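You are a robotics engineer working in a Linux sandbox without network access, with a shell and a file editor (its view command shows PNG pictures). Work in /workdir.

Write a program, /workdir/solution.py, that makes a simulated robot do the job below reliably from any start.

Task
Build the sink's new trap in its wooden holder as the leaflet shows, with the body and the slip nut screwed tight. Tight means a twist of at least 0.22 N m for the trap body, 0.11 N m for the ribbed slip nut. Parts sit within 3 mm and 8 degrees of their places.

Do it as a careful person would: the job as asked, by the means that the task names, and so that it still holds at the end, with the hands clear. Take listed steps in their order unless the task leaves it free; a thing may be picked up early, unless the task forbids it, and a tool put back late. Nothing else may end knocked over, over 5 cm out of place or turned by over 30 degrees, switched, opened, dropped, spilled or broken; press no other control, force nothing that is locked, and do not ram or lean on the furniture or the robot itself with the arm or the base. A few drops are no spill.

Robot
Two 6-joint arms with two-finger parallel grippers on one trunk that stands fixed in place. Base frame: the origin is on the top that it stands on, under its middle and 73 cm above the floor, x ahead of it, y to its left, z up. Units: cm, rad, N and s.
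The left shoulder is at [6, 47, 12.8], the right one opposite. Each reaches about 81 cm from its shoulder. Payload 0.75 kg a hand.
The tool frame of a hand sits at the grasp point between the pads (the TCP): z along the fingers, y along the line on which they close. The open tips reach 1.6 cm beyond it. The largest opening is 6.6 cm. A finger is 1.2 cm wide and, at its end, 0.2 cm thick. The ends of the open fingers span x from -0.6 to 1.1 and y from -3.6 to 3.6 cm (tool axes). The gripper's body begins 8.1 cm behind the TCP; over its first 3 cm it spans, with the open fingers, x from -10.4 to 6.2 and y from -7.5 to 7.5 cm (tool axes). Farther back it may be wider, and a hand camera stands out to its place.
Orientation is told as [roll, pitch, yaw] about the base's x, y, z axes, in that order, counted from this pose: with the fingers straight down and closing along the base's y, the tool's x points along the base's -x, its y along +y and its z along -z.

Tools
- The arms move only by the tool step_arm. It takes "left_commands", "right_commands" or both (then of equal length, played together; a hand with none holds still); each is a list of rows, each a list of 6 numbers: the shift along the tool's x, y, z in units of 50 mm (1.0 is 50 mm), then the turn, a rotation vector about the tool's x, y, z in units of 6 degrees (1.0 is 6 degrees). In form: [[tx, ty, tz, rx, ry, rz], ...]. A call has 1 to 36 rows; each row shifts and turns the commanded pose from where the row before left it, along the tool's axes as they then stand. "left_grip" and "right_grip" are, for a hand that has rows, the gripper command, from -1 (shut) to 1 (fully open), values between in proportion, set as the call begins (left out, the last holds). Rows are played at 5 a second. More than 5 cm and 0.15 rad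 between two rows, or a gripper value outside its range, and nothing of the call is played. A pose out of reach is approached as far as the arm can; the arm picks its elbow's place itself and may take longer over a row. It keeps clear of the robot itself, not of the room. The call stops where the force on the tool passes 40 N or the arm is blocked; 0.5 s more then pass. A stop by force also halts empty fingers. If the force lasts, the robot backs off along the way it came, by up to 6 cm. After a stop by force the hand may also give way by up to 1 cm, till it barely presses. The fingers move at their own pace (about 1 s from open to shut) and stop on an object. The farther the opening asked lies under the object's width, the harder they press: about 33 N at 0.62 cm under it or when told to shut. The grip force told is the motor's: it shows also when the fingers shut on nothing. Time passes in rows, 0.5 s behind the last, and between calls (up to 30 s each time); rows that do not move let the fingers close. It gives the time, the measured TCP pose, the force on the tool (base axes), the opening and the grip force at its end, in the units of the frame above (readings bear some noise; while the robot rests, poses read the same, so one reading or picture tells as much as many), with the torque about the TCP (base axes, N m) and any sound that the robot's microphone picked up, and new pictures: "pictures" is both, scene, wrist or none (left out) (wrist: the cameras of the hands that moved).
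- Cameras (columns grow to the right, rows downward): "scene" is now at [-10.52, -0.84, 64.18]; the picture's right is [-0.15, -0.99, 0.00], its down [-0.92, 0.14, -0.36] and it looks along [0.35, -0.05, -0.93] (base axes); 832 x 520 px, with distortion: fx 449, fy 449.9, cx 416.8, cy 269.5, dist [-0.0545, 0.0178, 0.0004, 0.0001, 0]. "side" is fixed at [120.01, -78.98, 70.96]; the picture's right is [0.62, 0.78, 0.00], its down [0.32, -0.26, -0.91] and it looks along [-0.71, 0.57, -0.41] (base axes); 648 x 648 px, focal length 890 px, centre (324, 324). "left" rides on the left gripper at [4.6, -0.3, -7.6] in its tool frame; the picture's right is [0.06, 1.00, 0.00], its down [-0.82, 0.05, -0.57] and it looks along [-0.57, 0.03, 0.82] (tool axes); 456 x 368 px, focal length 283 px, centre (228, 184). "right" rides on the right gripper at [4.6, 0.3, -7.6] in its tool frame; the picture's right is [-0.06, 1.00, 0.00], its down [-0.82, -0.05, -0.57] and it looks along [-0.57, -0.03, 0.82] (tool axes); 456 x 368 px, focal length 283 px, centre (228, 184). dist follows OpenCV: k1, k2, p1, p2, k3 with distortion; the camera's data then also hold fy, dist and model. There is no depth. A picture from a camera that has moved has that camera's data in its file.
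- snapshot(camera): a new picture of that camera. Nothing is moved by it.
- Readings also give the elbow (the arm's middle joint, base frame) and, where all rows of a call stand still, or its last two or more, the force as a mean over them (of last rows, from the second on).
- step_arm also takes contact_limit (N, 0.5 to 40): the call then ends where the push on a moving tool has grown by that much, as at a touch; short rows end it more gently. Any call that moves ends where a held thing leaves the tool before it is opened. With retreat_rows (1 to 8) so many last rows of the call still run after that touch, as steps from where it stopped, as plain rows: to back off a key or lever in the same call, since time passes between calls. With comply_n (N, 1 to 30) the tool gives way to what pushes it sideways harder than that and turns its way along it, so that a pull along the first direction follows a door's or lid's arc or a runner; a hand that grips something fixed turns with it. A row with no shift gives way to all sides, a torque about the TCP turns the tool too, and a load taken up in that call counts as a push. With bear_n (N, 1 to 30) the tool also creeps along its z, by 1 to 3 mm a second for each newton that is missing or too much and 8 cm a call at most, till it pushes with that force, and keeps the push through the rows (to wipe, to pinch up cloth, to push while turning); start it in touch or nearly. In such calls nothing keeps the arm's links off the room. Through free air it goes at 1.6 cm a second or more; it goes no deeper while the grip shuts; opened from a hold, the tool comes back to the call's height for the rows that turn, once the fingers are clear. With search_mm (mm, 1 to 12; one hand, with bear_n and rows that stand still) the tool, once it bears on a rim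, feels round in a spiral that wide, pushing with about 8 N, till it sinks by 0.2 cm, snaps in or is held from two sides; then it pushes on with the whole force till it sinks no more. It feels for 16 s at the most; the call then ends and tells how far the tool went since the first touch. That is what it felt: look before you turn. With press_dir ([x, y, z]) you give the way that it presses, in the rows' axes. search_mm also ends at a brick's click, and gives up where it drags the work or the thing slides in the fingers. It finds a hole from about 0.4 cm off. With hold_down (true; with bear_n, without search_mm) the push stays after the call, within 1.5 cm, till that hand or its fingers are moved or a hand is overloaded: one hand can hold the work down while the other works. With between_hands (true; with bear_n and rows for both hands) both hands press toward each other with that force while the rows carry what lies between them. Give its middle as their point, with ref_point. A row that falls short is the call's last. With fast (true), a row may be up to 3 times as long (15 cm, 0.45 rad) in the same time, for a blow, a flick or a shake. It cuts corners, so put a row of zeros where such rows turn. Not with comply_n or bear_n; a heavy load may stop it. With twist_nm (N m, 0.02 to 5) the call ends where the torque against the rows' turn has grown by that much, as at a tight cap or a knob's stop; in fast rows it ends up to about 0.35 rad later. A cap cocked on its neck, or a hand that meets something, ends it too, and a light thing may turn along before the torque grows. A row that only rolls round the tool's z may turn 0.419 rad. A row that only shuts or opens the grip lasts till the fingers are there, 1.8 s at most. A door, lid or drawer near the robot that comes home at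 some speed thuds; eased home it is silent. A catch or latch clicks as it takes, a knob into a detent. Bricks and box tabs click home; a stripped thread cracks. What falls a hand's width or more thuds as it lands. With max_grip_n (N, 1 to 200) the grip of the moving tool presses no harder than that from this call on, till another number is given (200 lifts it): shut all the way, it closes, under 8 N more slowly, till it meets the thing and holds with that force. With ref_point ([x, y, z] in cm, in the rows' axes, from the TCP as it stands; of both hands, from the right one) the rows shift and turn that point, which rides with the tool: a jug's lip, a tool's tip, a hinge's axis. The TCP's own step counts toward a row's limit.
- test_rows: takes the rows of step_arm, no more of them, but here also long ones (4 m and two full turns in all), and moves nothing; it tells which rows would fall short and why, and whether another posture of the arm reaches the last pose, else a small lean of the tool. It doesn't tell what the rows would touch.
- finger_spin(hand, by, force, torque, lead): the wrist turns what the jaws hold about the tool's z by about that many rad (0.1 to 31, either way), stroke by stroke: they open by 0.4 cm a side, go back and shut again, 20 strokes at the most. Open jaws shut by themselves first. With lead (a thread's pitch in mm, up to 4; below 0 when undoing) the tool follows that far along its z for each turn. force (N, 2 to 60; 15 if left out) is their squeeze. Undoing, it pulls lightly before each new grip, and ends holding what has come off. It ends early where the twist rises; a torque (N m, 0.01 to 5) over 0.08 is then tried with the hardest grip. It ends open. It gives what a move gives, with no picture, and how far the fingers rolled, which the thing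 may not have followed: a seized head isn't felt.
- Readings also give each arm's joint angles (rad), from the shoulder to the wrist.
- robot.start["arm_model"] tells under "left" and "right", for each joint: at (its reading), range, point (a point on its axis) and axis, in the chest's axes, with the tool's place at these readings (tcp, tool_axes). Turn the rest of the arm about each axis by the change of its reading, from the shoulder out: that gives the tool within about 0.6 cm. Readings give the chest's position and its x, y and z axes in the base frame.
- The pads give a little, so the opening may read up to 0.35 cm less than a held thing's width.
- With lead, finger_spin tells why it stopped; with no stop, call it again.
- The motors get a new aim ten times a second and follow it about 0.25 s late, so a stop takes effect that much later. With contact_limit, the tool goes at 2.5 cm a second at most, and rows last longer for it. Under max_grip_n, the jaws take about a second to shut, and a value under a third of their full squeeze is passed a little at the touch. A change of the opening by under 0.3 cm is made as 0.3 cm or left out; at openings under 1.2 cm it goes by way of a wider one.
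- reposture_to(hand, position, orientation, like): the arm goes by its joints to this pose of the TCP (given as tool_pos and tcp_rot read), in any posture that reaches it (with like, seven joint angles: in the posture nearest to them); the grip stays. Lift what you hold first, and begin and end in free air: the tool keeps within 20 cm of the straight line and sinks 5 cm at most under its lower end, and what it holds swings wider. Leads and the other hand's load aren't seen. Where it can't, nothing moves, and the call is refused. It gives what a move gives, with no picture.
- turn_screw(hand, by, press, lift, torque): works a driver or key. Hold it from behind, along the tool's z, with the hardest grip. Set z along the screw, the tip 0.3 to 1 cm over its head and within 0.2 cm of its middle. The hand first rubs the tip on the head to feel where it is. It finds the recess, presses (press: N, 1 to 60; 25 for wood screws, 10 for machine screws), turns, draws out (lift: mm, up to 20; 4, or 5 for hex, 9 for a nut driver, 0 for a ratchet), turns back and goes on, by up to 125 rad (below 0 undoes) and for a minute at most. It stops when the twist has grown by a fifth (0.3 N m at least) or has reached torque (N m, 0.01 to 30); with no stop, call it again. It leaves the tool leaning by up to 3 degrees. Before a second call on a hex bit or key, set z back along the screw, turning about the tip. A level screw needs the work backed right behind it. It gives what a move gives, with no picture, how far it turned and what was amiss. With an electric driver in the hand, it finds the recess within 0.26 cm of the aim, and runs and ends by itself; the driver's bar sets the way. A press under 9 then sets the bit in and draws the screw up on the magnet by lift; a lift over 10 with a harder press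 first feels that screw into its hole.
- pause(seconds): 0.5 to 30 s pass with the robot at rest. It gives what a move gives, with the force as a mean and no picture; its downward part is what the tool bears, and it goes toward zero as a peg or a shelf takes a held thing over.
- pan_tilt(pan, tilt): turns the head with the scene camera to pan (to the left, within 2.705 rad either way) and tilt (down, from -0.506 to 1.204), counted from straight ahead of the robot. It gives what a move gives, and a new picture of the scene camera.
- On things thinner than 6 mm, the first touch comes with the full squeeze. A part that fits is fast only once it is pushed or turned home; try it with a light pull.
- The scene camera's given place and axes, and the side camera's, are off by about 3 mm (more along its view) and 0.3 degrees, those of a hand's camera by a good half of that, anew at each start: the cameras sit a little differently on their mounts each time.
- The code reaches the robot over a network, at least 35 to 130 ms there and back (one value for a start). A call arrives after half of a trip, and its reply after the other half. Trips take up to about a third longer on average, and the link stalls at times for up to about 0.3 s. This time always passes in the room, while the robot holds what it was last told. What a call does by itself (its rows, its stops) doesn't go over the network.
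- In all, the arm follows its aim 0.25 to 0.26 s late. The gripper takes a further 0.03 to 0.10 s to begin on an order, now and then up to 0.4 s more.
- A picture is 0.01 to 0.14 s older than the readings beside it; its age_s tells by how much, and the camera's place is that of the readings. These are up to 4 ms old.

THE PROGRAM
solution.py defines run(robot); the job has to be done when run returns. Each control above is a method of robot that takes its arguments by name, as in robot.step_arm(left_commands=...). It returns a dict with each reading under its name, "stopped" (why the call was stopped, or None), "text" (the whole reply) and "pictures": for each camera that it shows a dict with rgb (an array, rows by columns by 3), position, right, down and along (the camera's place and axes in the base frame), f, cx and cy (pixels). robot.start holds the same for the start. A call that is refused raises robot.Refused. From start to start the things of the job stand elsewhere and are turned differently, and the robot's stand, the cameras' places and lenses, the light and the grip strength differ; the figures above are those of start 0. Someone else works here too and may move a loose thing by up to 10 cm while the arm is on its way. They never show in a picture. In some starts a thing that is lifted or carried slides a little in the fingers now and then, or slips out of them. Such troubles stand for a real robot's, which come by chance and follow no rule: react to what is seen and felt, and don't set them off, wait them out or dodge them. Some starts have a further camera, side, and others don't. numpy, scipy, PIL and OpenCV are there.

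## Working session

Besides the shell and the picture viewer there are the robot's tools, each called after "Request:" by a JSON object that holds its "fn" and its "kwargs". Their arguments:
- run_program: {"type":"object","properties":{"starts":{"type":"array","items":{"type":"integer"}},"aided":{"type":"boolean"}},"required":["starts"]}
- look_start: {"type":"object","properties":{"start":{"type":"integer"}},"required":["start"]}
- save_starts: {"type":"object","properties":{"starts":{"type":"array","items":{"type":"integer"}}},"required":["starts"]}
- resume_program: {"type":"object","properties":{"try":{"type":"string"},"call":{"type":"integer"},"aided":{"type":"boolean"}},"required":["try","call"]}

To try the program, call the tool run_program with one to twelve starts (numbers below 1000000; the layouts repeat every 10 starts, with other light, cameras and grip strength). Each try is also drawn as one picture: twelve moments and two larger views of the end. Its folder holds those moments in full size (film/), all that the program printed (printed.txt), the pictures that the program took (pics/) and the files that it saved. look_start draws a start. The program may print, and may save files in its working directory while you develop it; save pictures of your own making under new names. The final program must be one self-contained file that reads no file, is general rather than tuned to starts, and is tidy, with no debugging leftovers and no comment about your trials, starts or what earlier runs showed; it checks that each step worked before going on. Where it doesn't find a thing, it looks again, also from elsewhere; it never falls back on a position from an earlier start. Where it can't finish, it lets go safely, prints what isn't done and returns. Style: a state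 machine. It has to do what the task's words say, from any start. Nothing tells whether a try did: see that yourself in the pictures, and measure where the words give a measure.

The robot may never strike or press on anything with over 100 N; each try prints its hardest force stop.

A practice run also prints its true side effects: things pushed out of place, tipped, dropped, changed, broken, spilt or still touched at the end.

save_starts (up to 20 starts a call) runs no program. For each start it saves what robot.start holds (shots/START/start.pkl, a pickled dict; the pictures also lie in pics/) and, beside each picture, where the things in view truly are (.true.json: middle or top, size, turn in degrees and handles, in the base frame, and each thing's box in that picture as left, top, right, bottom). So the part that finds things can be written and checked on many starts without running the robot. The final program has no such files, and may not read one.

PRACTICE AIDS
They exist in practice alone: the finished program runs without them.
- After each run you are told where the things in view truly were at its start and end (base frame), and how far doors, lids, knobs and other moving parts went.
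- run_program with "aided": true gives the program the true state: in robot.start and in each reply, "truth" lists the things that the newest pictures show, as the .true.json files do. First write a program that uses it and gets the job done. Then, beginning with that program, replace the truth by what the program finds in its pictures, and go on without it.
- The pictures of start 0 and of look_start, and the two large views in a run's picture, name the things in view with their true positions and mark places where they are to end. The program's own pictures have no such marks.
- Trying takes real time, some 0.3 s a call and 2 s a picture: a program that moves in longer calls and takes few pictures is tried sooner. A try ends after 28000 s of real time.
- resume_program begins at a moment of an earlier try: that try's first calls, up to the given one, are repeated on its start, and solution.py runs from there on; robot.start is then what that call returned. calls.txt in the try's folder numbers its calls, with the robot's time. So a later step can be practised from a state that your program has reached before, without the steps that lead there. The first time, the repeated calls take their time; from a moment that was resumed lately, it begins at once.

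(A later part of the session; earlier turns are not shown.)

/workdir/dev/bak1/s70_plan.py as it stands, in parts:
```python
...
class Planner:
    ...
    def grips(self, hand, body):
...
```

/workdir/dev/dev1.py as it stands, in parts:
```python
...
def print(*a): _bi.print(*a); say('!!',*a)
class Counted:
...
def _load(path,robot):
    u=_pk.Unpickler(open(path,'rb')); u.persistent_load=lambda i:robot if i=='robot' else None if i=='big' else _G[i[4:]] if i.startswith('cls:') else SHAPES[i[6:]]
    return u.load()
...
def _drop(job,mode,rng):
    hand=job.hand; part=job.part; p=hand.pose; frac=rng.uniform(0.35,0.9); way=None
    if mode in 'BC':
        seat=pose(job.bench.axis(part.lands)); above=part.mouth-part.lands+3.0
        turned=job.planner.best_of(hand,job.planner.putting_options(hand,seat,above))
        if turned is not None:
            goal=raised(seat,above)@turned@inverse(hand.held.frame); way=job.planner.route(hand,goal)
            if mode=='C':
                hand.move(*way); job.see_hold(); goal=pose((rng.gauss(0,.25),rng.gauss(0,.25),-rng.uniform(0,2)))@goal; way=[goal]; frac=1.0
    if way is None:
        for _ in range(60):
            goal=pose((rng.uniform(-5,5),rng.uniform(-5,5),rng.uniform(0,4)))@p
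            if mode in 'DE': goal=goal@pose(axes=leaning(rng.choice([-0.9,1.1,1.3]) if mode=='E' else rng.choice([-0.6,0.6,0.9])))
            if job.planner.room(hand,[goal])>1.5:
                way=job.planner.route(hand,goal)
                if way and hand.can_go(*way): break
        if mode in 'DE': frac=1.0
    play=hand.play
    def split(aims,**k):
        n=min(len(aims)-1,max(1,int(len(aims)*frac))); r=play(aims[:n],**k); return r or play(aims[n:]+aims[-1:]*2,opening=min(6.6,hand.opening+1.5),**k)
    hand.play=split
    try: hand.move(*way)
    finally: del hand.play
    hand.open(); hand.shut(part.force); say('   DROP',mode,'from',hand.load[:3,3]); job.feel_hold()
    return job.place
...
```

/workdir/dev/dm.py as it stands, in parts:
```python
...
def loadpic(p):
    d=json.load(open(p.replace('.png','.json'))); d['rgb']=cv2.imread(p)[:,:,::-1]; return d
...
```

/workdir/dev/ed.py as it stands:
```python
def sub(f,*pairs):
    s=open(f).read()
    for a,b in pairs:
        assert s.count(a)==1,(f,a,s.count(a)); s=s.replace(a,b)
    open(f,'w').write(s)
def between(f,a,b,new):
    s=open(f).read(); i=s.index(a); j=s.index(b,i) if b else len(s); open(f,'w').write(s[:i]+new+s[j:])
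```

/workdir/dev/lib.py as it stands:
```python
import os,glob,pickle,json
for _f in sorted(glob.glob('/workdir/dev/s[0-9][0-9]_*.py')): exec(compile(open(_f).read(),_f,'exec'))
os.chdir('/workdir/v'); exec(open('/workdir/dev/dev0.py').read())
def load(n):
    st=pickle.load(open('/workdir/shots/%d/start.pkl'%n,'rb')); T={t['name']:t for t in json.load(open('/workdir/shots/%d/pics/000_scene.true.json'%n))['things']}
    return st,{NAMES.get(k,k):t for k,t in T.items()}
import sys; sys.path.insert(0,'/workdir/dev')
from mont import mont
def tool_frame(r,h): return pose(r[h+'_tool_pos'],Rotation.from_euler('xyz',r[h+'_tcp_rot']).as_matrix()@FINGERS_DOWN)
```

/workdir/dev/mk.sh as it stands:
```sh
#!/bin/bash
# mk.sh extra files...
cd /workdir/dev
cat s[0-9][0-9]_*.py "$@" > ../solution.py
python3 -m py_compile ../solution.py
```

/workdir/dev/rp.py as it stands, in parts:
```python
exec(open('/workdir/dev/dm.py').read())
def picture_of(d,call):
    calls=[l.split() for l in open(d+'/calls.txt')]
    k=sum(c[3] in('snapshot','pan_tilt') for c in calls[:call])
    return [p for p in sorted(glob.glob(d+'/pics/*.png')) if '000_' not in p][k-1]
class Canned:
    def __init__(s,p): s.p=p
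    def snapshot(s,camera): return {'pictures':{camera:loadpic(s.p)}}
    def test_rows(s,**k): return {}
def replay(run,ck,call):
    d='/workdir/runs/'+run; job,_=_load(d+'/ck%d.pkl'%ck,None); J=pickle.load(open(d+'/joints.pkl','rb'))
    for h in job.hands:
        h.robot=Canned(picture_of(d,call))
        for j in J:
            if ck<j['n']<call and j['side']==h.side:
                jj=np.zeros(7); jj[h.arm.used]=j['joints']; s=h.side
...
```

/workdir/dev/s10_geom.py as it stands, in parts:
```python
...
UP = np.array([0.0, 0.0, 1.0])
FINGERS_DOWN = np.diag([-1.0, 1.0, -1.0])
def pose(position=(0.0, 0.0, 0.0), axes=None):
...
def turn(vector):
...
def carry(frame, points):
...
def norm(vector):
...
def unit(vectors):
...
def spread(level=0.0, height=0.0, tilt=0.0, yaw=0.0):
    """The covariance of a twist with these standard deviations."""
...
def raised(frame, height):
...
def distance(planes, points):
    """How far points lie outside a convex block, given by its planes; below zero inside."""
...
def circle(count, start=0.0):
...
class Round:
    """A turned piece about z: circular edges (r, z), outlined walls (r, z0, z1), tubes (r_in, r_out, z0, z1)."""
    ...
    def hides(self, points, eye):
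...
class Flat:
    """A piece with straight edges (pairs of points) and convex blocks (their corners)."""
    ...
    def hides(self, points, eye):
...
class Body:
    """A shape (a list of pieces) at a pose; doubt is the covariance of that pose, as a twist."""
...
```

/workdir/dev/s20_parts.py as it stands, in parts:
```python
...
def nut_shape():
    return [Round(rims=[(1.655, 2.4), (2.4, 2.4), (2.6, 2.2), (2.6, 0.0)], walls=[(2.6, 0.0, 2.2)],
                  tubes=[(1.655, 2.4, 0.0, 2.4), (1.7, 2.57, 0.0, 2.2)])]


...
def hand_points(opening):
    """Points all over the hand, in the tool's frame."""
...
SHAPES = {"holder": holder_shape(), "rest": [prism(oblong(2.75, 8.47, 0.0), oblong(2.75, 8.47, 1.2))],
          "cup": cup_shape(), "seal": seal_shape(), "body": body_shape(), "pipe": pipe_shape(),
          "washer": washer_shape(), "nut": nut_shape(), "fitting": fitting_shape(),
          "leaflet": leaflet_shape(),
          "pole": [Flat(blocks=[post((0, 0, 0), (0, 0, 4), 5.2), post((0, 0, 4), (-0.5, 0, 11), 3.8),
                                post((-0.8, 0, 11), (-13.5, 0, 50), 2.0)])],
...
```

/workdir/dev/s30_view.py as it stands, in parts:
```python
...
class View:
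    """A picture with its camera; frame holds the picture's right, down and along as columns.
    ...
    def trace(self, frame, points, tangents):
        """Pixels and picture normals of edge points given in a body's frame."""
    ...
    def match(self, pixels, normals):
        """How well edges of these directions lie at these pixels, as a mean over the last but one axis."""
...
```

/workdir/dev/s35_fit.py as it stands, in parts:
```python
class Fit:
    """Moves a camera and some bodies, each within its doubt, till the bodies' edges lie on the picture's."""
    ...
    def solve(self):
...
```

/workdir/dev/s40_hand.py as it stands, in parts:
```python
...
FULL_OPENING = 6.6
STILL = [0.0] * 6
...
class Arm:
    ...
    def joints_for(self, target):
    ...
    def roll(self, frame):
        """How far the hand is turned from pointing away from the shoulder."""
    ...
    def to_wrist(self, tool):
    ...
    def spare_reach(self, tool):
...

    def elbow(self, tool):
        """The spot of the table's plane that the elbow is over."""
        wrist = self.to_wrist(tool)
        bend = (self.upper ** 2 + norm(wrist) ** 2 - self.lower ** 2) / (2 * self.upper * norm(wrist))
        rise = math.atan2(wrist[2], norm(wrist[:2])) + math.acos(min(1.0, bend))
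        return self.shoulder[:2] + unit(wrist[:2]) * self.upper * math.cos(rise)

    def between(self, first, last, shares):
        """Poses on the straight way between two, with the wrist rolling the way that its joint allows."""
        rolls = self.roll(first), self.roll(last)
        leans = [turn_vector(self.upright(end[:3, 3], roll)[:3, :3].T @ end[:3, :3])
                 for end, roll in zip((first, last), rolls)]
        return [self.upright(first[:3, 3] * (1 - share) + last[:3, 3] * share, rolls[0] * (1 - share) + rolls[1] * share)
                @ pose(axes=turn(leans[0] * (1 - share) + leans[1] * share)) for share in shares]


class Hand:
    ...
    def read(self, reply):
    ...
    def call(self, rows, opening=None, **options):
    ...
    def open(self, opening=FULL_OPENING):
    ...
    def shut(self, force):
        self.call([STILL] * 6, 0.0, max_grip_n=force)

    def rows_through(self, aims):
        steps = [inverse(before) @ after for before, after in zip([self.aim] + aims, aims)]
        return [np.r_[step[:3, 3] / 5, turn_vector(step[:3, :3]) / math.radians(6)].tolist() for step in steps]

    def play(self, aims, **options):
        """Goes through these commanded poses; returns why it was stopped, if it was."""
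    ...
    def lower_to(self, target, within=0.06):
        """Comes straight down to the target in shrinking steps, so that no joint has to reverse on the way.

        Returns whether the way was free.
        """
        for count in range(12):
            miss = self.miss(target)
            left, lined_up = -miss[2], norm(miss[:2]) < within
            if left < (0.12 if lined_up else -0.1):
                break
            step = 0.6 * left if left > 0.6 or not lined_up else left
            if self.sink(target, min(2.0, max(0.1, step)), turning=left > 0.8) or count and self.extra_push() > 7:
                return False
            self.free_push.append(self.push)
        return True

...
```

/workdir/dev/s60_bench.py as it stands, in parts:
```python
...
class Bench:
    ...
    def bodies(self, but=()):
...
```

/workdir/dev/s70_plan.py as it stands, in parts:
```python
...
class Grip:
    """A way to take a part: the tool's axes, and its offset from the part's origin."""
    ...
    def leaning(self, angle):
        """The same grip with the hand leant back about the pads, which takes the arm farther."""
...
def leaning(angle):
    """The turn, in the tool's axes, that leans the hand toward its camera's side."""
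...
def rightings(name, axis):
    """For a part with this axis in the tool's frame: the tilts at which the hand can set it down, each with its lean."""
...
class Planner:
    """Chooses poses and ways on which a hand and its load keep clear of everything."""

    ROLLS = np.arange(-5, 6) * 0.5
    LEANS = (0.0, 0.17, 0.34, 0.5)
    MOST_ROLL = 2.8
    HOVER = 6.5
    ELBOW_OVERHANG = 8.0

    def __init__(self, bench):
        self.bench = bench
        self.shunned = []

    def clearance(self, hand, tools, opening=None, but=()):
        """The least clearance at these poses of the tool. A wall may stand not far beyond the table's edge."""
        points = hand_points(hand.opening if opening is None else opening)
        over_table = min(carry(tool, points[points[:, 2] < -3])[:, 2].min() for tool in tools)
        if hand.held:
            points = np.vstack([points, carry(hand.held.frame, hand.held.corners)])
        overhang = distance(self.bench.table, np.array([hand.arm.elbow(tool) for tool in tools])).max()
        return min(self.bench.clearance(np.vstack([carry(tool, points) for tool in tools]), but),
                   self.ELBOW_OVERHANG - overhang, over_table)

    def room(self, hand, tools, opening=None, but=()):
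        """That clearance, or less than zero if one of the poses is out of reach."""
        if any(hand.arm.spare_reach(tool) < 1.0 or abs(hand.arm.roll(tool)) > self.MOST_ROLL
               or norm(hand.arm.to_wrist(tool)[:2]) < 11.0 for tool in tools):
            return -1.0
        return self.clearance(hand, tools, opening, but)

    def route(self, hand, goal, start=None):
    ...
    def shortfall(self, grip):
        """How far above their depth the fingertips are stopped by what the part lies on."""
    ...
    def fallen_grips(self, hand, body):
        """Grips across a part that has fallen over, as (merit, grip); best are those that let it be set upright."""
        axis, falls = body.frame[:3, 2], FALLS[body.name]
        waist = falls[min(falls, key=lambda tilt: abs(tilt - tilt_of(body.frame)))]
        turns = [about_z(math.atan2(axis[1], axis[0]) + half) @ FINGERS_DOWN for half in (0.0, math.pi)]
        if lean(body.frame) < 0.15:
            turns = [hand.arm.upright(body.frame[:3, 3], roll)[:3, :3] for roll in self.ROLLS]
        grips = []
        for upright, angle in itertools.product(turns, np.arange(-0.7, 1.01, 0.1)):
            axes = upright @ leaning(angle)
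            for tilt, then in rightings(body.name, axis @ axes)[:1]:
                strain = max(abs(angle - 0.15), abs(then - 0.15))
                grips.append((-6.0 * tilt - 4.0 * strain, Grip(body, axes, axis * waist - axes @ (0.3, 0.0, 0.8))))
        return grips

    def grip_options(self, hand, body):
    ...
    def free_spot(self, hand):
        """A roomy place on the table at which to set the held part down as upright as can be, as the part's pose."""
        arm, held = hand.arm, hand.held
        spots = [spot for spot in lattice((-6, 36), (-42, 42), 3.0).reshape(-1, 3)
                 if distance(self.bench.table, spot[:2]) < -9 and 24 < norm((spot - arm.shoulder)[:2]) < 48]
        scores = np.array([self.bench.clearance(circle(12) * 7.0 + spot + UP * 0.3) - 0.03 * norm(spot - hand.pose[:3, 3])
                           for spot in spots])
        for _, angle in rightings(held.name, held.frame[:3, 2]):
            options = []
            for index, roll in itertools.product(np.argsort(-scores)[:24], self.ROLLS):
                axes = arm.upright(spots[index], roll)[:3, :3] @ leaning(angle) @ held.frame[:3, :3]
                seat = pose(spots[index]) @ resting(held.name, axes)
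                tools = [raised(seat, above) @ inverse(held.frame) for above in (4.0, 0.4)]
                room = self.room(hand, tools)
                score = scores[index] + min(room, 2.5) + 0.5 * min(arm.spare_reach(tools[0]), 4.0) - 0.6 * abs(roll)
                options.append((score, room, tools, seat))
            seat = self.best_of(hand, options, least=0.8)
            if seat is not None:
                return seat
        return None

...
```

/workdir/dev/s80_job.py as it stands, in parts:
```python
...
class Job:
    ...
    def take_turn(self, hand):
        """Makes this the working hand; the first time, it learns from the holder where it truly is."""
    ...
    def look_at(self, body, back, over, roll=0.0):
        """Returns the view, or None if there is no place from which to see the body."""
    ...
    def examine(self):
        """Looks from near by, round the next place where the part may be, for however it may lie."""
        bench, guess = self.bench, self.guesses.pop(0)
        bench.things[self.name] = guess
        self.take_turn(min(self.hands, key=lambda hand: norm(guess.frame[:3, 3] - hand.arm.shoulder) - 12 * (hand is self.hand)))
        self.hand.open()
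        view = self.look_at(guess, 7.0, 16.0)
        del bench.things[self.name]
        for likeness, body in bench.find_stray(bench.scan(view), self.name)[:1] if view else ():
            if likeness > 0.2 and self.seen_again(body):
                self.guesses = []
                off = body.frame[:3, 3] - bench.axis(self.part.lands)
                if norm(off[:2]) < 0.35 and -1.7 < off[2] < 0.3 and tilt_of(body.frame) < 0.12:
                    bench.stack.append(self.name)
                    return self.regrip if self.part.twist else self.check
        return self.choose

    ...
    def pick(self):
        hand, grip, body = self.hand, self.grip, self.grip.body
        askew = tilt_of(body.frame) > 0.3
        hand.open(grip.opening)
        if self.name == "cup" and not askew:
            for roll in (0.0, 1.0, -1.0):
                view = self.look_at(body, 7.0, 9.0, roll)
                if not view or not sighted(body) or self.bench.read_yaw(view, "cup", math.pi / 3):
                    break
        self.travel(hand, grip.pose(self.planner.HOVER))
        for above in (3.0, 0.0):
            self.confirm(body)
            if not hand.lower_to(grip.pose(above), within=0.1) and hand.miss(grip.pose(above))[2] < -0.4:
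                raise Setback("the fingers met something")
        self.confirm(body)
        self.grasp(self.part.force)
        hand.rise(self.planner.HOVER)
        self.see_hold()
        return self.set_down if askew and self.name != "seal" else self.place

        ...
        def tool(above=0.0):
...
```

```bash
cd /workdir/dev; cat dm.py; cat > u1.py <<'E'
exec(open('/workdir/dev/rp.py').read())
d='/workdir/runs/044_start108'
L=open(d+'/calls.txt').read().split('\n')
c=[int(l.split()[0]) for l in L if l and 'snapshot' in l and 452<int(l.split()[0])<470]; print(c)
job,_=_load(d+'/ck452.pkl',None); h=job.hands[1]
v=View(loadpic(picture_of(d,c[-1]))); v.frame=h.mount
b=Body('nut',SHAPES['nut'],pose((0.05,0,2.24),FINGERS_DOWN),spread(0.1,0.1,0.02))
print(Fit(v,[b]).solve(), b.frame[:3,3])
for r in np.arange(1.7,2.4,0.04):
    P=circle(90)*r; W=carry(b.frame,P); top=Body('t',[Round(tubes=[(1.655,5,2.3,2.4)])],b.frame); k=~top.hides(W,v.eye)
    if k.sum()>3:
        px,n=v.trace(b.frame,P[k],np.cross(UP,P[k])/r); print(round(r,2),k.sum(),round(float(v.match(px,n)),2))
E
python3 u1.py
```

```text
exec(open('/workdir/dev/lib.py').read())
src=open('/workdir/dev/dev1.py').read(); _G=globals(); import re
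exec(src[src.index('def _load'):src.index('_look=')])
def loadpic(p):
    d=json.load(open(p.replace('.png','.json'))); d['rgb']=cv2.imread(p)[:,:,::-1]; return d
def gather(name):
    out=[]
    for d in sorted(glob.glob('/workdir/runs/0[34]*')):
        if not os.path.exists(d+'/log.txt') or d[14:17]<'037': continue
        b=[l for l in open(d+'/log.txt') if l.startswith('== %s place'%name)]
        if not b: continue
        n=int(re.search(r'call (\d+)',b[0]).group(1)); job,_=_load(d+'/ck%d.pkl'%n,None); h=job.hand
        k=sum('snapshot' in l for l in open(d+'/calls.txt').read().split('\n')[:n])
        pics=[p for p in sorted(glob.glob(d+'/pics/*.png')) if 'scene' not in p and '000_' not in p][:k][-4:]
        vs=[View(loadpic(p)) for p in pics]; g=vs[2].frame
        for i,v in enumerate(vs):
            part=(v.frame if i==3 else g)@inverse(h.mount)@h.held.frame
            op=h.opening if i==3 else 1.4 if name=='seal' else 6.6
            v.riders=[Body('f',[finger_shape(op)[1]],inverse(h.mount))]
            B=Body(name,SHAPES[name],part,spread(.25,.25,.03,.05)); Fit(v,[B]).solve()
            if B.support>0.35: out.append((v,B.frame,[]))
    return out
def fitdims(data,shape,p,reaches=(3,3,2,2,1.5,1.5),own=(.1,.06,.01,.03),prior=0.1):
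    keys=list(p); x=np.array([p[k] for k in keys]); x0=x.copy()
    mk=lambda x:shape(**dict(zip(keys,x)))
    for reach in reaches:
        A=np.eye(len(x))/prior**2; b=(x0-x)/prior**2; sup=[]
        for v,fr,others in data:
            B=Body('b',mk(x),fr,spread(*own)); F=Fit(v,[B],others)
            if not F.bodies: continue
            F.refine((reach,reach)); sup.append(B.support)
            eye=carry(inverse(B.frame),v.eye); step=4*norm(eye)/283
            def pts(x):
                e=[pc.edges(eye,step) for pc in mk(x)]; return np.vstack([a for a,_ in e]),np.vstack([t for _,t in e])
            P,T=pts(x); W=carry(B.frame,P); keep=v.sees(W,[B])&(np.abs((unit(W-v.eye)*(T@B.frame[:3,:3].T)).sum(1))<0.96)
            if keep.sum()<20: continue
            px,n=v.trace(B.frame,P[keep],T[keep]); o,w=v.find_edges(px,n,reach); w=w/(1+(o/(.3*reach))**2)**2/.64
            G=np.stack([((v.project(W[keep]+1e-3*a)-px)*n).sum(1) for a in np.eye(3)],-1)*1e3; Jp=[]
            for e in np.eye(len(x)):
                for d in (1e-4,-1e-4):
                    Q=pts(x+d*e)[0]
                    if len(Q)==len(P): break
                Jp.append((((Q-P)[keep]@B.frame[:3,:3].T)*G).sum(1)/d)
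            Jp=np.array(Jp).T; Jc=np.c_[G,np.cross(W[keep]-B.frame[:3,3],G)]
            Pi=np.linalg.inv(spread(*own)); Hc=Jc.T@(Jc*w[:,None])+Pi; gc=Jc.T@(w*o)+Pi@twist_between(B.frame,fr); C=Jp.T@(Jc*w[:,None])
            A+=Jp.T@(Jp*w[:,None])-C@np.linalg.solve(Hc,C.T); b+=Jp.T@(w*o)-C@np.linalg.solve(Hc,gc)
        x=x+np.linalg.solve(A,b)
    print(len(sup),'views support %.2f min %.2f'%(np.mean(sup),min(sup)),' '.join('%s=%.3f(%.3f)'%t for t in zip(keys,x,np.sqrt(np.diag(np.linalg.inv(A))))))
    return mk(x)
def score(data,pieces):
    s=[]
    for v,fr,o in data:
        B=Body('b',pieces,fr,spread(.1,.06,.01,.03)); Fit(v,[B],o).solve(); s.append(B.support)
    return 'mean %.2f min %.2f p10 %.2f'%(np.mean(s),min(s),np.percentile(s,10))
def gallery(data,pieces,idx,size=100,mid=1.5):
    ims=[]
    for v,fr,others in [data[i] for i in idx]:
        B=Body('b',pieces,fr,spread(.1,.06,.01,.03)); Fit(v,[B],others).solve()
        c=v.project(carry(fr,UP*mid)).astype(int); im=cv2.copyMakeBorder(overlay(v,[B],others,3),600,600,600,600,0); h=size*3//2
        ims.append(im[c[1]*3+600-h:c[1]*3+600+h,c[0]*3+600-h:c[0]*3+600+h])
    return ims
[455, 460, 464, 467]
0.8778054862842892 [ 0.05 -0.    2.24]
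1.7 44 -0.01
1.74 44 -0.01
1.78 43 -0.01
1.82 42 -0.0
1.86 41 0.0
1.9 41 -0.0
1.94 40 -0.0
1.98 39 0.02
2.02 38 0.12
2.06 38 0.31
2.1 37 0.53
2.14 36 0.63
2.18 36 0.54
2.22 35 0.36
2.26 34 0.17
2.3 34 0.06
2.34 33 0.02
2.38 32 0.01
```

```bash
cd /workdir/dev; cat > u2.py <<'E'
exec(open('/workdir/dev/ed.py').read())
sub('s20_parts.py',('''(2.6, 2.2), (2.6, 0.0)], walls=[(2.6, 0.0, 2.2)],
                  tubes=[(1.655, 2.4, 0.0, 2.4), (1.7, 2.57, 0.0, 2.2)])]''','''(2.6, 2.2), (2.6, 0.0), (2.14, 0.0)], walls=[(2.6, 0.0, 2.2)],
                  tubes=[(1.655, 2.4, 2.2, 2.4), (2.14, 2.57, 0.0, 2.2)])]'''))
between('s40_hand.py','    def elbow(self, tool):','    def between(self','''    def to_elbow(self, tool):
        wrist = self.to_wrist(tool)
        bend = (self.upper ** 2 + norm(wrist) ** 2 - self.lower ** 2) / (2 * self.upper * norm(wrist))
        rise = math.atan2(wrist[2], norm(wrist[:2])) + math.acos(min(1.0, bend))
        return self.upper * np.r_[unit(wrist[:2]) * math.cos(rise), math.sin(rise)]

    def reaches(self, tool):
        """Whether it takes this pose with ease. Near a straight wrist, the joints could not follow."""
        wrist = self.to_wrist(tool)
        forearm = unit(wrist - self.to_elbow(tool))
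        inward = unit(np.cross(np.cross(UP, wrist), forearm))
        return (self.spare_reach(tool) > 1.0 and abs(self.roll(tool)) < 2.8 and norm(wrist[:2]) > 11.0
                and tool[:3, 2] @ inward > 0.25 and tool[:3, 2] @ forearm > -0.5)

''')
sub('s40_hand.py',('''        self.call([STILL] * 6, 0.0, max_grip_n=force)
''','''        self.call([STILL] * 6, 0.0, max_grip_n=force)
        for _ in range(6 if force < 8 else 0):
            before = self.opening
            self.call([STILL])
            if before - self.opening < 0.05:
                break
'''),
('''        for count in range(12):
            miss = self.miss(target)
            left, lined_up = -miss[2], norm(miss[:2]) < within
''','''        most_aside = norm(self.miss(target)[:2]) + 0.8
        for count in range(12):
            miss = self.miss(target)
            left, lined_up = -miss[2], norm(miss[:2]) < within
            if norm(miss[:2]) > most_aside:
                return False
'''))
sub('s70_plan.py',('    MOST_ROLL = 2.8\n',''),
('''        overhang = distance(self.bench.table, np.array([hand.arm.elbow(tool) for tool in tools])).max()
''','''        elbows = np.array([hand.arm.shoulder + hand.arm.to_elbow(tool) for tool in tools])
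        overhang = distance(self.bench.table, elbows[:, :2]).max()
'''),
('''        if any(hand.arm.spare_reach(tool) < 1.0 or abs(hand.arm.roll(tool)) > self.MOST_ROLL
               or norm(hand.arm.to_wrist(tool)[:2]) < 11.0 for tool in tools):
            return -1.0
        return self.clearance(hand, tools, opening, but)
''','''        return self.clearance(hand, tools, opening, but) if all(map(hand.arm.reaches, tools)) else -1.0
'''))
E
python3 u2.py; cat > u3.py <<'E'
exec(open('/workdir/dev/rp.py').read())
d='/workdir/runs/044_start105'
job,_=_load(d+'/ck340.pkl',None); b=job.bench.things['pipe']
print({k:v.frame[:3,3].round(0) for k,v in job.bench.things.items()})
for h in job.hands:
    a=h.arm
    for sc,room,poses,g in sorted(job.planner.grip_options(h,b),key=lambda o:-o[0])[:14]:
        j=a.joints_for(poses[-1]); w=a.to_wrist(poses[-1])
        print(h.side,'%.1f room %.1f lean %.2f roll %.1f'%(sc,room,math.asin(poses[0][2,0]),a.roll(poses[0])),a.reaches(poses[-1]),j.round(2),'clear %.1f'%job.planner.clearance(h,poses,6.6,('pipe',)))
E
python3 u3.py
```

```text
{'holder': array([16.,  5., -0.]), 'rest': array([20., 23.,  0.]), 'washer': array([ 4.,  9., -0.]), 'nut': array([ 20., -19.,  -0.]), 'fitting': array([  5., -17.,  -0.]), 'cup': array([10., 21.,  0.]), 'seal': array([24., 30.,  0.]), 'body': array([30., 42.,  0.]), 'pipe': array([22., 18.,  2.])}
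left -2.4 room -1.0 lean -0.90 roll 0.0 False [ 1.09  0.08  2.64  0.04 -0.48 -0.02] clear 0.2
left -2.4 room -1.0 lean -1.00 roll 0.0 False [ 1.09  0.14  2.68  0.03 -0.68 -0.01] clear 0.1
left -2.6 room -1.0 lean 0.50 roll 0.0 True [1.08 0.57 1.53 0.   1.54 0.01] clear -1.0
left -2.9 room -1.7 lean 0.60 roll 0.0 True [1.08 0.64 1.45 0.01 1.66 0.01] clear -1.7
left -3.4 room -1.0 lean -0.90 roll -3.1 False [ 1.08  0.83  1.21  0.01  2.   -3.13] clear -1.1
left -3.5 room -2.1 lean 0.70 roll 0.0 True [1.08 0.71 1.36 0.01 1.77 0.01] clear -2.1
left -3.6 room -1.0 lean 0.60 roll -3.1 False [ 1.09  0.03  2.47 -0.23  0.05 -2.9 ] clear 0.3
left -3.7 room -1.0 lean 0.70 roll -3.1 False [ 1.09  0.03  2.54  0.1  -0.13 -3.23] clear 0.2
left -3.7 room -1.0 lean -1.00 roll -3.1 False [ 1.08  0.91  1.13  0.01  2.11 -3.13] clear -2.1
left -3.8 room -1.0 lean -0.80 roll -3.1 False [ 1.08  0.76  1.3   0.01  1.88 -3.13] clear -0.2
left -7.1 room 0.5 lean -0.20 roll 0.0 True [ 1.08  0.14  2.14 -0.    0.66  0.02] clear 0.5
left -7.3 room 0.4 lean -0.10 roll 0.0 True [ 1.08  0.19  2.05 -0.    0.8   0.01] clear 0.4
left -7.5 room 0.6 lean -0.30 roll 0.0 True [ 1.08  0.1   2.22 -0.01  0.52  0.02] clear 0.6
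left -7.8 room 0.4 lean 0.00 roll 0.0 True [1.08 0.25 1.97 0.   0.93 0.01] clear 0.4
right -2.1 room -0.2 lean -0.80 roll 0.8 True [ 1.11  0.87  1.09  0.88  0.88 -1.45] clear -0.2
right -2.6 room -1.1 lean -0.90 roll 0.8 True [ 1.08  0.86  1.15  1.05  0.86 -1.61] clear -1.1
right -3.8 room -2.1 lean -1.00 roll 0.8 True [ 1.06  0.87  1.2   1.22  0.86 -1.77] clear -2.1
right -4.2 room -1.7 lean 0.60 roll -2.4 True [1.14 0.9  0.95 0.57 0.99 1.96] clear -1.7
right -4.4 room -2.1 lean 0.70 roll -2.4 True [1.12 0.87 1.04 0.72 0.92 1.82] clear -2.1
right -4.6 room -1.0 lean 0.50 roll -2.4 True [1.17 0.94 0.83 0.44 1.09 2.08] clear -1.0
right -9.7 room 0.3 lean -0.70 roll 0.8 True [ 1.13  0.88  1.01  0.71  0.93 -1.29] clear 0.3
right -10.0 room 0.3 lean -0.60 roll 0.8 True [ 1.15  0.91  0.91  0.56  1.01 -1.15] clear 0.3
right -10.3 room 0.2 lean -0.50 roll 0.8 True [ 1.18  0.96  0.79  0.43  1.11 -1.04] clear 0.2
right -11.4 room -1.0 lean 0.60 roll 0.8 False [ 1.42  1.46 -0.18 -0.4   2.16 -0.83] clear 0.3
right -11.8 room -1.0 lean -0.40 roll 0.8 True [ 1.2   1.03  0.62  0.32  1.25 -0.94] clear 0.2
right -12.0 room -1.0 lean 0.70 roll 0.8 False [ 1.44  1.48 -0.19 -0.49  2.15 -0.87] clear 0.2
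right -12.1 room -1.0 lean -0.30 roll 0.8 False [ 1.23  1.23  0.2   0.22  1.52 -0.84] clear 0.2
right -12.4 room -1.0 lean -0.20 roll 0.8 False [ 1.25  1.35 -0.05  0.14  1.7  -0.79] clear 0.3
```

```bash
cd /workdir/dev; cat > u2.py <<'E'
exec(open('/workdir/dev/ed.py').read())
sub('s70_plan.py',('''        grips = []
        for upright, angle in itertools.product(turns, np.arange(-0.7, 1.01, 0.1)):
            axes = upright @ leaning(angle)
            for tilt, then in rightings(body.name, axis @ axes)[:1]:
                strain = max(abs(angle - 0.15), abs(then - 0.15))
                grips.append((-6.0 * tilt - 4.0 * strain, Grip(body, axes, axis * waist - axes @ (0.3, 0.0, 0.8))))
        return grips
''','''        grips, opening = [], min(FULL_OPENING, 2 * np.abs(body.corners[:, :2]).max() + 1.6)
        for upright, angle, aside in itertools.product(turns, np.arange(-0.7, 1.01, 0.1), (0.0, -0.4, 0.4)):
            axes = turn(axis * aside) @ upright @ leaning(angle)
            grip = Grip(body, axes, axis * waist - axes @ (0.3, 0.0, 0.8), opening)
            for tilt, then in rightings(body.name, axis @ axes)[:1]:
                strain = max(abs(angle - 0.15), abs(then - 0.15)) + abs(aside)
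                grips.append((-6.0 * tilt - 4.0 * strain - 20.0 * self.shortfall(grip), grip))
        return grips
'''),
('''        """A roomy place on the table at which to set the held part down as upright as can be, as the part's pose."""
''','''        """A roomy place on the table at which to set the held part down as upright as can be, as the part's pose.

        If it has to lie, it is laid across the arm, for the hand leans farthest to the sides.
        """
'''),
('24 < norm((spot - arm.shoulder)[:2]) < 48]','24 < norm((spot - arm.shoulder)[:2]) < 52]'),
('''        scores = np.array([self.bench.clearance(circle(12) * 7.0 + spot + UP * 0.3) - 0.03 * norm(spot - hand.pose[:3, 3])
                           for spot in spots])
        for _, angle in rightings''','''        rings = [circle(16) * radius + UP * height for radius, height in ((3.0, 0.3), (7.0, 0.3), (15.0, 9.0))]
        scores = np.array([np.mean([self.bench.clearance(ring + spot) for ring in rings]) - 0.02 * norm(spot - hand.pose[:3, 3])
                           for spot in spots])
        for tilt, angle in rightings'''),
('''                score = scores[index] + min(room, 2.5) + 0.5 * min(arm.spare_reach(tools[0]), 4.0) - 0.6 * abs(roll)
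                options.append((score, room, tools, seat))''','''                score = scores[index] + min(room, 2.5) + 0.5 * min(arm.spare_reach(tools[0]), 4.0)
                options.append((score - (2.0 * abs(abs(roll) - 1.5) if tilt else 0.6 * abs(roll)), room, tools, seat))'''))
sub('s80_job.py',('''        bench.things[self.name] = guess
        self.take_turn(min(self.hands, key=lambda hand: norm(guess.frame[:3, 3] - hand.arm.shoulder) - 12 * (hand is self.hand)))
        self.hand.open()
        view = self.look_at(guess, 7.0, 16.0)
        del bench.things[self.name]
''','''        hand = min(self.hands, key=lambda each: norm(guess.frame[:3, 3] - each.arm.shoulder) - 12 * (each is self.hand))
        bench.things[self.name] = Body(self.name, [Flat(blocks=[guess.corners])], guess.frame)
        try:
            self.take_turn(hand)
            hand.open()
            view = self.look_at(guess, 7.0, 16.0)
        finally:
            del bench.things[self.name]
'''),
('hand.miss(grip.pose(above))[2] < -0.4:','norm(hand.miss(grip.pose(above))) > 0.45:'))
sub('dev1.py',("        if mode in 'DE': frac=1.0\n","        if mode in 'DE': frac=1.0\n        if not way: way=[raised(p,1.0)]\n"))
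E
python3 u2.py; python3 u3.py | head -12; cat > u4.py <<'E'
exec(open('/workdir/dev/rp.py').read())
import time
d='/workdir/runs/044_start108'
os.system("grep '== cup' %s/log.txt | cut -c1-150| head -12"%d)
E
python3 u4.py
```

```text
{'holder': array([16.,  5., -0.]), 'rest': array([20., 23.,  0.]), 'washer': array([ 4.,  9., -0.]), 'nut': array([ 20., -19.,  -0.]), 'fitting': array([  5., -17.,  -0.]), 'cup': array([10., 21.,  0.]), 'seal': array([24., 30.,  0.]), 'body': array([30., 42.,  0.]), 'pipe': array([22., 18.,  2.])}
left -2.4 room -1.0 lean -0.90 roll 0.0 False [ 1.09  0.08  2.64  0.04 -0.48 -0.02] clear 0.2
left -2.4 room -1.0 lean -1.00 roll 0.0 False [ 1.09  0.14  2.68  0.03 -0.68 -0.01] clear 0.1
left -2.6 room -1.0 lean 0.50 roll 0.0 True [1.08 0.57 1.53 0.   1.54 0.01] clear -1.0
left -2.9 room -1.7 lean 0.60 roll 0.0 True [1.08 0.64 1.45 0.01 1.66 0.01] clear -1.7
left -3.3 room -0.1 lean 0.46 roll 0.2 True [ 1.22  0.61  1.51 -0.26  1.6   0.34] clear -0.2
left -3.4 room -1.0 lean -0.90 roll -3.1 False [ 1.08  0.83  1.21  0.01  2.   -3.13] clear -1.1
left -3.5 room -2.1 lean 0.70 roll 0.0 True [1.08 0.71 1.36 0.01 1.77 0.01] clear -2.1
left -3.5 room -0.7 lean 0.54 roll 0.3 True [ 1.21  0.68  1.42 -0.24  1.71  0.33] clear -0.7
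left -3.6 room -1.0 lean 0.60 roll -3.1 False [ 1.09  0.03  2.47 -0.23  0.05 -2.9 ] clear 0.3
left -3.7 room -1.0 lean 0.70 roll -3.1 False [ 1.09  0.03  2.54  0.1  -0.13 -3.23] clear 0.2
left -3.7 room -1.0 lean -1.00 roll -3.1 False [ 1.08  0.91  1.13  0.01  2.11 -3.13] clear -2.1
== cup survey call 0 t 0 real 0 cpu 1 left  
== cup choose call 4 t 11 real 23 cpu 12 left  true [3.2, -21.6, 3.0] yaw 41.0 tilt 0
== cup pick call 15 t 36 real 51 cpu 16 right est [  3.31 -21.74  -0.  ] 0.0deg true [3.2, -21.6, 3.0] yaw 41.0 tilt 0
== cup recover call 38 t 70 real 93 cpu 18 right est [  1.11 -14.81   0.  ] 0.0deg true [4.3, -6.7, 2.9] yaw -77.0 tilt 68
== cup choose call 39 t 71 real 94 cpu 18 right  true [4.3, -6.7, 2.9] yaw -77.0 tilt 68
== cup examine call 39 t 71 real 94 cpu 18 right est [  1.11 -14.81   0.  ] 0.0deg true [4.3, -6.7, 2.9] yaw -77.0 tilt 68
== cup choose call 46 t 89 real 121 cpu 26 right  true [4.3, -6.7, 2.9] yaw -77.0 tilt 68
== cup recover call 46 t 89 real 121 cpu 27 right est [ 1.77 -8.16  1.9 ] 68.5deg true [4.3, -6.7, 2.9] yaw -77.0 tilt 68
== cup choose call 47 t 90 real 123 cpu 27 right  true [4.3, -6.7, 2.9] yaw -77.0 tilt 68
== cup examine call 47 t 90 real 123 cpu 27 right est [ 1.77 -8.16  1.9 ] 68.5deg true [4.3, -6.7, 2.9] yaw -77.0 tilt 68
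== cup choose call 54 t 108 real 150 cpu 36 right  true [4.3, -6.7, 2.9] yaw -77.0 tilt 68
== cup recover call 54 t 108 real 150 cpu 36 right est [ 1.76 -8.16  1.88] 68.5deg true [4.3, -6.7, 2.9] yaw -77.0 tilt 68
```

```bash
cd /workdir/dev; cat > u3.py <<'E'
exec(open('/workdir/dev/rp.py').read())
import time
d='/workdir/runs/044_start108'
job,_=_load(d+'/ck46.pkl',None); b=job.bench.things['cup']
print({k:v.frame[:3,3].round(0) for k,v in job.bench.things.items()},[(b.name,b.frame[:3,3].round(0)) for b in job.bench.fixed])
for h in job.hands:
    a=h.arm; t=time.time(); O=job.planner.grip_options(h,b); print(len(O),time.time()-t)
    for sc,room,poses,g in sorted(O,key=lambda o:-o[1])[:8]:
        j=a.joints_for(poses[-1]); w=a.to_wrist(poses[-1])
        pts=np.vstack([carry(t,hand_points(6.6)) for t in poses])
        print(h.side,'%.1f room %.1f lean %.2f %.2f roll %.1f'%(sc,room,-math.asin(poses[0][2,0]),math.asin(poses[0][2,1]),a.roll(poses[0])),a.reaches(poses[-1]),j.round(2),sorted((round(x.clearance(pts),1),x.name) for x in job.bench.bodies(('cup',)))[:2])
E
python3 u3.py
```

```text
{'holder': array([16., -5., -0.]), 'rest': array([31.,  8., -0.]), 'nut': array([ 25., -40.,  -0.]), 'pipe': array([ 25., -16.,   0.]), 'body': array([ 6., 24., -0.]), 'washer': array([ 19., -23.,  -0.]), 'seal': array([31.,  8.,  1.]), 'fitting': array([ 29., -25.,  -0.]), 'cup': array([ 2., -8.,  2.])} [('pole', array([0., 0., 0.])), ('arm foot', array([ 6., 47.,  0.])), ('arm foot', array([  6., -47.,   0.])), ('leaflet', array([39.,  1.,  0.]))]
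108 0.33365941047668457
left -11.1 room -0.3 lean -0.25 0.37 roll 2.3 True [1.44 0.92 0.8  0.41 1.63 2.05] [(np.float64(-0.3), 'pole'), (np.float64(2.1), 'holder')]
left -16.6 room -0.3 lean 0.25 -0.37 roll -0.9 True [ 1.45  0.94  0.77  0.41  1.65 -1.07] [(np.float64(-0.3), 'pole'), (np.float64(2.1), 'holder')]
left -10.2 room -0.3 lean -0.34 0.37 roll 2.3 True [1.41 0.87 0.92 0.49 1.54 2.  ] [(np.float64(-0.3), 'pole'), (np.float64(2.0), 'holder')]
left -8.6 room -0.4 lean -0.44 0.37 roll 2.3 True [1.38 0.83 1.02 0.58 1.46 1.94] [(np.float64(-0.4), 'pole'), (np.float64(1.9), 'holder')]
left -16.4 room -0.4 lean 0.34 -0.37 roll -0.8 True [ 1.42  0.88  0.89  0.49  1.55 -1.13] [(np.float64(-0.4), 'pole'), (np.float64(2.0), 'holder')]
left -7.9 room -0.4 lean -0.53 0.37 roll 2.4 True [1.35 0.8  1.11 0.67 1.39 1.87] [(np.float64(-0.4), 'pole'), (np.float64(0.9), 'holder')]
left -7.3 room -0.4 lean -0.62 0.37 roll 2.4 True [1.32 0.78 1.19 0.78 1.34 1.79] [(np.float64(-0.4), 'pole'), (np.float64(-0.2), 'holder')]
left -9.9 room -0.4 lean 0.44 -0.37 roll -0.8 True [ 1.39  0.84  0.99  0.58  1.47 -1.19] [(np.float64(-0.4), 'pole'), (np.float64(1.9), 'holder')]
108 0.35272955894470215
right -15.5 room -0.3 lean -0.03 -0.37 roll 2.1 True [ 1.51  0.15  2.11  0.36  0.59 -2.48] [(np.float64(-0.3), 'pole'), (np.float64(2.4), 'holder')]
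right -15.1 room -0.3 lean 0.03 0.37 roll -1.0 True [1.49 0.16 2.1  0.36 0.6  0.64] [(np.float64(-0.3), 'pole'), (np.float64(2.4), 'holder')]
right -15.5 room -0.3 lean -0.07 0.37 roll -1.0 True [1.45 0.19 2.05 0.46 0.72 0.53] [(np.float64(-0.3), 'pole'), (np.float64(2.3), 'holder')]
right -15.2 room -0.3 lean 0.07 -0.37 roll 2.1 True [ 1.46  0.18  2.06  0.46  0.71 -2.6 ] [(np.float64(-0.3), 'pole'), (np.float64(2.3), 'holder')]
right -15.9 room -0.3 lean -0.12 -0.37 roll 2.1 True [ 1.56  0.12  2.16  0.2   0.49 -2.3 ] [(np.float64(-0.3), 'pole'), (np.float64(2.5), 'holder')]
right -10.7 room -0.3 lean -0.16 0.37 roll -0.9 True [1.41 0.24 1.99 0.52 0.83 0.45] [(np.float64(-0.3), 'pole'), (np.float64(2.2), 'holder')]
right -15.2 room -0.3 lean 0.16 -0.37 roll 2.2 True [ 1.42  0.23  2.01  0.52  0.82 -2.69] [(np.float64(-0.3), 'pole'), (np.float64(2.2), 'holder')]
right -14.8 room -0.3 lean 0.12 0.37 roll -1.1 True [1.54 0.13 2.14 0.21 0.5  0.81] [(np.float64(-0.3), 'pole'), (np.float64(2.4), 'holder')]
```

```bash
cd /workdir/dev; cp drops.txt drops_table.txt; : > drops.txt; ls patch.py 2>/dev/null; ./mk.sh dev0.py dev1.py
```

```text
(no output)
```

Request:
{"fn": "run_program", "kwargs": {"starts": [130,131,132,133,134,135], "aided": true}}

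```text
start 130: the program ran to its end; ended at 654 s after 436 calls; force stops 0; side effects: none; picture: runs/045_start130/film.png
truly, at the start (base frame, cm): trap cup middle [21.3, -7.7, 3.0], turned -168.0 degrees; black seal middle [-4.6, -18.8, 1.4], turned 80.0 degrees; inlet pipe middle [6.2, -20.0, 3.8], turned -115.0 degrees; red washer middle [19.6, 4.9, 0.4], turned -85.0 degrees; steel waste fitting middle [16.3, 13.8, 2.0], turned -174.0 degrees; trap body middle [20.0, -24.9, 3.4], turned -121.0 degrees; ribbed slip nut middle [22.0, 22.8, 1.2], turned 107.0 degrees; seal rest middle [-4.6, -18.8, 0.6], turned 80.0 degrees
truly, at the end (base frame, cm): trap cup middle [9.0, -10.0, 3.6], turned -153.0 degrees; black seal middle [9.0, -10.0, 5.4], turned -16.0 degrees; inlet pipe middle [9.0, -10.0, 13.9], turned -107.0 degrees; red washer middle [9.0, -10.0, 12.8], turned -81.0 degrees; steel waste fitting middle [9.0, -10.0, 18.0], turned -167.0 degrees; trap body middle [9.3, -8.8, 9.0], turned 78.0 degrees; ribbed slip nut middle [9.0, -10.0, 12.4], turned 89.0 degrees; seal rest middle [-4.6, -18.9, 0.6], turned 79.0 degrees
body: twist 0.43 N m
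nut: twist 0.39 N m

start 131: the program ran to its end; ended at 672 s after 422 calls; force stops 0; side effects: none; picture: runs/045_start131/film.png
truly, at the start (base frame, cm): trap cup middle [4.5, 11.6, 3.0], turned -155.0 degrees; black seal middle [16.1, 28.0, 1.4], turned -59.0 degrees; inlet pipe middle [15.2, 14.5, 3.8], turned -157.0 degrees; red washer middle [10.1, -10.2, 0.4], turned 46.0 degrees; steel waste fitting middle [7.0, -18.3, 2.0], turned -90.0 degrees; trap body middle [27.1, 45.0, 3.4], turned 58.0 degrees; ribbed slip nut middle [19.2, -14.9, 1.2], turned 44.0 degrees; trap leaflet middle [37.6, 14.2, 13.3], turned -90.0 degrees; seal rest middle [16.1, 28.0, 0.6], turned -59.0 degrees
truly, at the end (base frame, cm): trap cup middle [16.0, 5.0, 3.6], turned -153.0 degrees; black seal middle [16.0, 5.0, 5.4], turned -2.0 degrees; inlet pipe middle [16.0, 5.0, 13.9], turned -150.0 degrees; steel waste fitting middle [16.0, 5.0, 18.0], turned -109.0 degrees; trap body middle [14.8, 5.3, 9.0], turned 168.0 degrees; ribbed slip nut middle [16.0, 5.0, 12.4], turned 40.0 degrees; seal rest middle [16.0, 28.0, 0.6], turned -59.0 degrees; trap leaflet middle [37.6, 14.2, 13.3], turned -90.0 degrees
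body: twist 0.37 N m
nut: twist 0.40 N m

start 132: the program ran to its end; ended at 680 s after 427 calls; force stops 0; side effects: none; picture: runs/045_start132/film.png
truly, at the start (base frame, cm): trap cup middle [21.5, 21.4, 3.0], turned -66.0 degrees; black seal middle [20.1, 33.6, 1.4], turned -100.0 degrees; inlet pipe middle [23.1, -7.6, 3.8], turned -167.0 degrees; red washer middle [2.8, 22.1, 0.4], turned 19.0 degrees; steel waste fitting middle [15.6, -29.1, 2.0], turned -6.0 degrees; trap body middle [4.4, 30.7, 3.4], turned -10.0 degrees; ribbed slip nut middle [4.5, -22.9, 1.2], turned 102.0 degrees; trap leaflet middle [40.7, 12.9, 13.3], turned -86.0 degrees; seal rest middle [20.1, 33.6, 0.6], turned -100.0 degrees
truly, at the end (base frame, cm): trap cup middle [11.0, 10.0, 3.6], turned -93.0 degrees; black seal middle [11.0, 10.0, 5.4], turned -167.0 degrees; inlet pipe middle [11.0, 10.0, 13.9], turned 180.0 degrees; red washer middle [11.0, 10.0, 12.8], turned -56.0 degrees; steel waste fitting middle [11.0, 10.0, 18.0], turned -78.0 degrees; trap body middle [9.8, 10.3, 9.0], turned 166.0 degrees; ribbed slip nut middle [11.0, 10.0, 12.4], turned 117.0 degrees; seal rest middle [20.0, 33.6, 0.6], turned -100.0 degrees; trap leaflet middle [40.7, 12.9, 13.3], turned -86.0 degrees
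body: twist 0.35 N m
nut: twist 0.37 N m

start 133: the program ran to its end; ended at 478 s after 269 calls; force stops 0; side effects: none; picture: runs/045_start133/film.png
truly, at the start (base frame, cm): trap cup middle [10.3, 32.3, 3.0], turned 32.0 degrees; black seal middle [14.7, 21.6, 1.4], turned -74.0 degrees; inlet pipe middle [28.4, -3.9, 3.8], turned -33.0 degrees; red washer middle [3.7, -23.0, 0.4], turned -175.0 degrees; steel waste fitting middle [7.1, 8.3, 2.0], turned -96.0 degrees; trap body middle [30.1, 12.2, 3.4], turned 54.0 degrees; ribbed slip nut middle [19.5, -28.3, 1.2], turned 127.0 degrees; trap leaflet middle [49.5, 8.7, 13.3], turned -89.0 degrees; seal rest middle [14.7, 21.6, 0.6], turned -74.0 degrees
truly, at the end (base frame, cm): trap cup middle [15.2, 4.6, 4.3], turned 55.0 degrees; black seal middle [15.7, 5.4, 6.6], turned -67.0 degrees; inlet pipe middle [28.4, -3.9, 3.8], turned -33.0 degrees; red washer middle [3.7, -23.0, 0.4], turned -175.0 degrees; steel waste fitting middle [7.1, 8.4, 2.0], turned -97.0 degrees; trap body middle [30.1, 12.2, 3.4], turned 54.0 degrees; ribbed slip nut middle [19.5, -28.3, 1.2], turned 127.0 degrees; seal rest middle [14.6, 21.8, 0.6], turned -74.0 degrees; trap leaflet middle [49.5, 8.7, 13.3], turned -89.0 degrees
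setback while at check (seal): it does not sit in its place
setback while at place (seal): the held part is not seen as expected
setback while at place (seal): the held part is not seen as expected
setback while at check (seal): it does not sit in its place
setback while at choose (seal): no hand can get at it
setback while at pick (seal): the fingers met something
setback while at choose (seal): no hand can get at it
not done: seal
not done: body
not done: pipe
not done: washer
not done: nut
not done: fitting

start 134: the program ran to its end; ended at 905 s after 501 calls; force stops 0; side effects: none; picture: runs/045_start134/film.png
truly, at the start (base frame, cm): trap cup middle [8.4, 10.6, 3.0], turned -116.0 degrees; black seal middle [10.4, 25.3, 1.4], turned -89.0 degrees; inlet pipe middle [0.0, -10.3, 3.8], turned -172.0 degrees; red washer middle [22.6, -21.1, 0.4], turned 119.0 degrees; steel waste fitting middle [13.4, -16.0, 2.0], turned -144.0 degrees; trap body middle [-3.3, 12.9, 3.4], turned -121.0 degrees; ribbed slip nut middle [2.0, -31.0, 1.2], turned 101.0 degrees; trap leaflet middle [39.4, -2.7, 13.3], turned -89.0 degrees; seal rest middle [10.4, 25.3, 0.6], turned -89.0 degrees
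truly, at the end (base frame, cm): trap cup middle [10.3, 0.3, 4.3], turned 52.0 degrees; black seal middle [11.0, 0.0, 6.6], turned -67.0 degrees; inlet pipe middle [0.0, -10.3, 3.8], turned -172.0 degrees; red washer middle [22.6, -21.1, 0.4], turned 119.0 degrees; steel waste fitting middle [13.4, -16.0, 2.0], turned -144.0 degrees; trap body middle [-3.3, 12.9, 3.4], turned -121.0 degrees; ribbed slip nut middle [2.0, -31.0, 1.2], turned 101.0 degrees; seal rest middle [10.4, 25.4, 0.6], turned -89.0 degrees; trap leaflet middle [39.4, -2.7, 13.3], turned -89.0 degrees
setback while at check (seal): it does not sit in its place
setback while at check (seal): it does not sit in its place
setback while at choose (seal): no hand can get at it
not done: seal
not done: body
not done: pipe
not done: washer
not done: nut
not done: fitting

start 135: the program ran to its end; ended at 728 s after 477 calls; force stops 0; side effects: none; picture: runs/045_start135/film.png
truly, at the start (base frame, cm): trap cup middle [9.6, 21.5, 3.0], turned -162.0 degrees; black seal middle [20.1, 22.5, 1.4], turned -107.0 degrees; inlet pipe middle [25.5, 11.3, 3.8], turned -170.0 degrees; red washer middle [3.6, 8.9, 0.4], turned -69.0 degrees; steel waste fitting middle [4.7, -17.6, 2.0], turned 114.0 degrees; trap body middle [-0.9, 20.3, 3.4], turned -25.0 degrees; ribbed slip nut middle [20.2, -19.1, 1.2], turned -155.0 degrees; trap leaflet middle [39.1, 13.1, 13.3], turned -91.0 degrees; seal rest middle [20.1, 22.5, 0.6], turned -107.0 degrees
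truly, at the end (base frame, cm): trap cup middle [16.0, 5.0, 3.6], turned -152.0 degrees; black seal middle [16.0, 4.9, 5.4], turned -170.0 degrees; inlet pipe middle [16.0, 5.0, 13.9], turned -151.0 degrees; red washer middle [16.0, 5.0, 12.8], turned -76.0 degrees; steel waste fitting middle [15.9, 5.0, 18.0], turned 104.0 degrees; trap body middle [14.8, 5.2, 9.0], turned 169.0 degrees; ribbed slip nut middle [16.0, 5.0, 12.4], turned -159.0 degrees; seal rest middle [20.0, 22.6, 0.6], turned -107.0 degrees; trap leaflet middle [39.1, 13.1, 13.3], turned -91.0 degrees
body: twist 0.42 N m
setback while at pick (washer): the fingers are empty
nut: twist 0.38 N m
```

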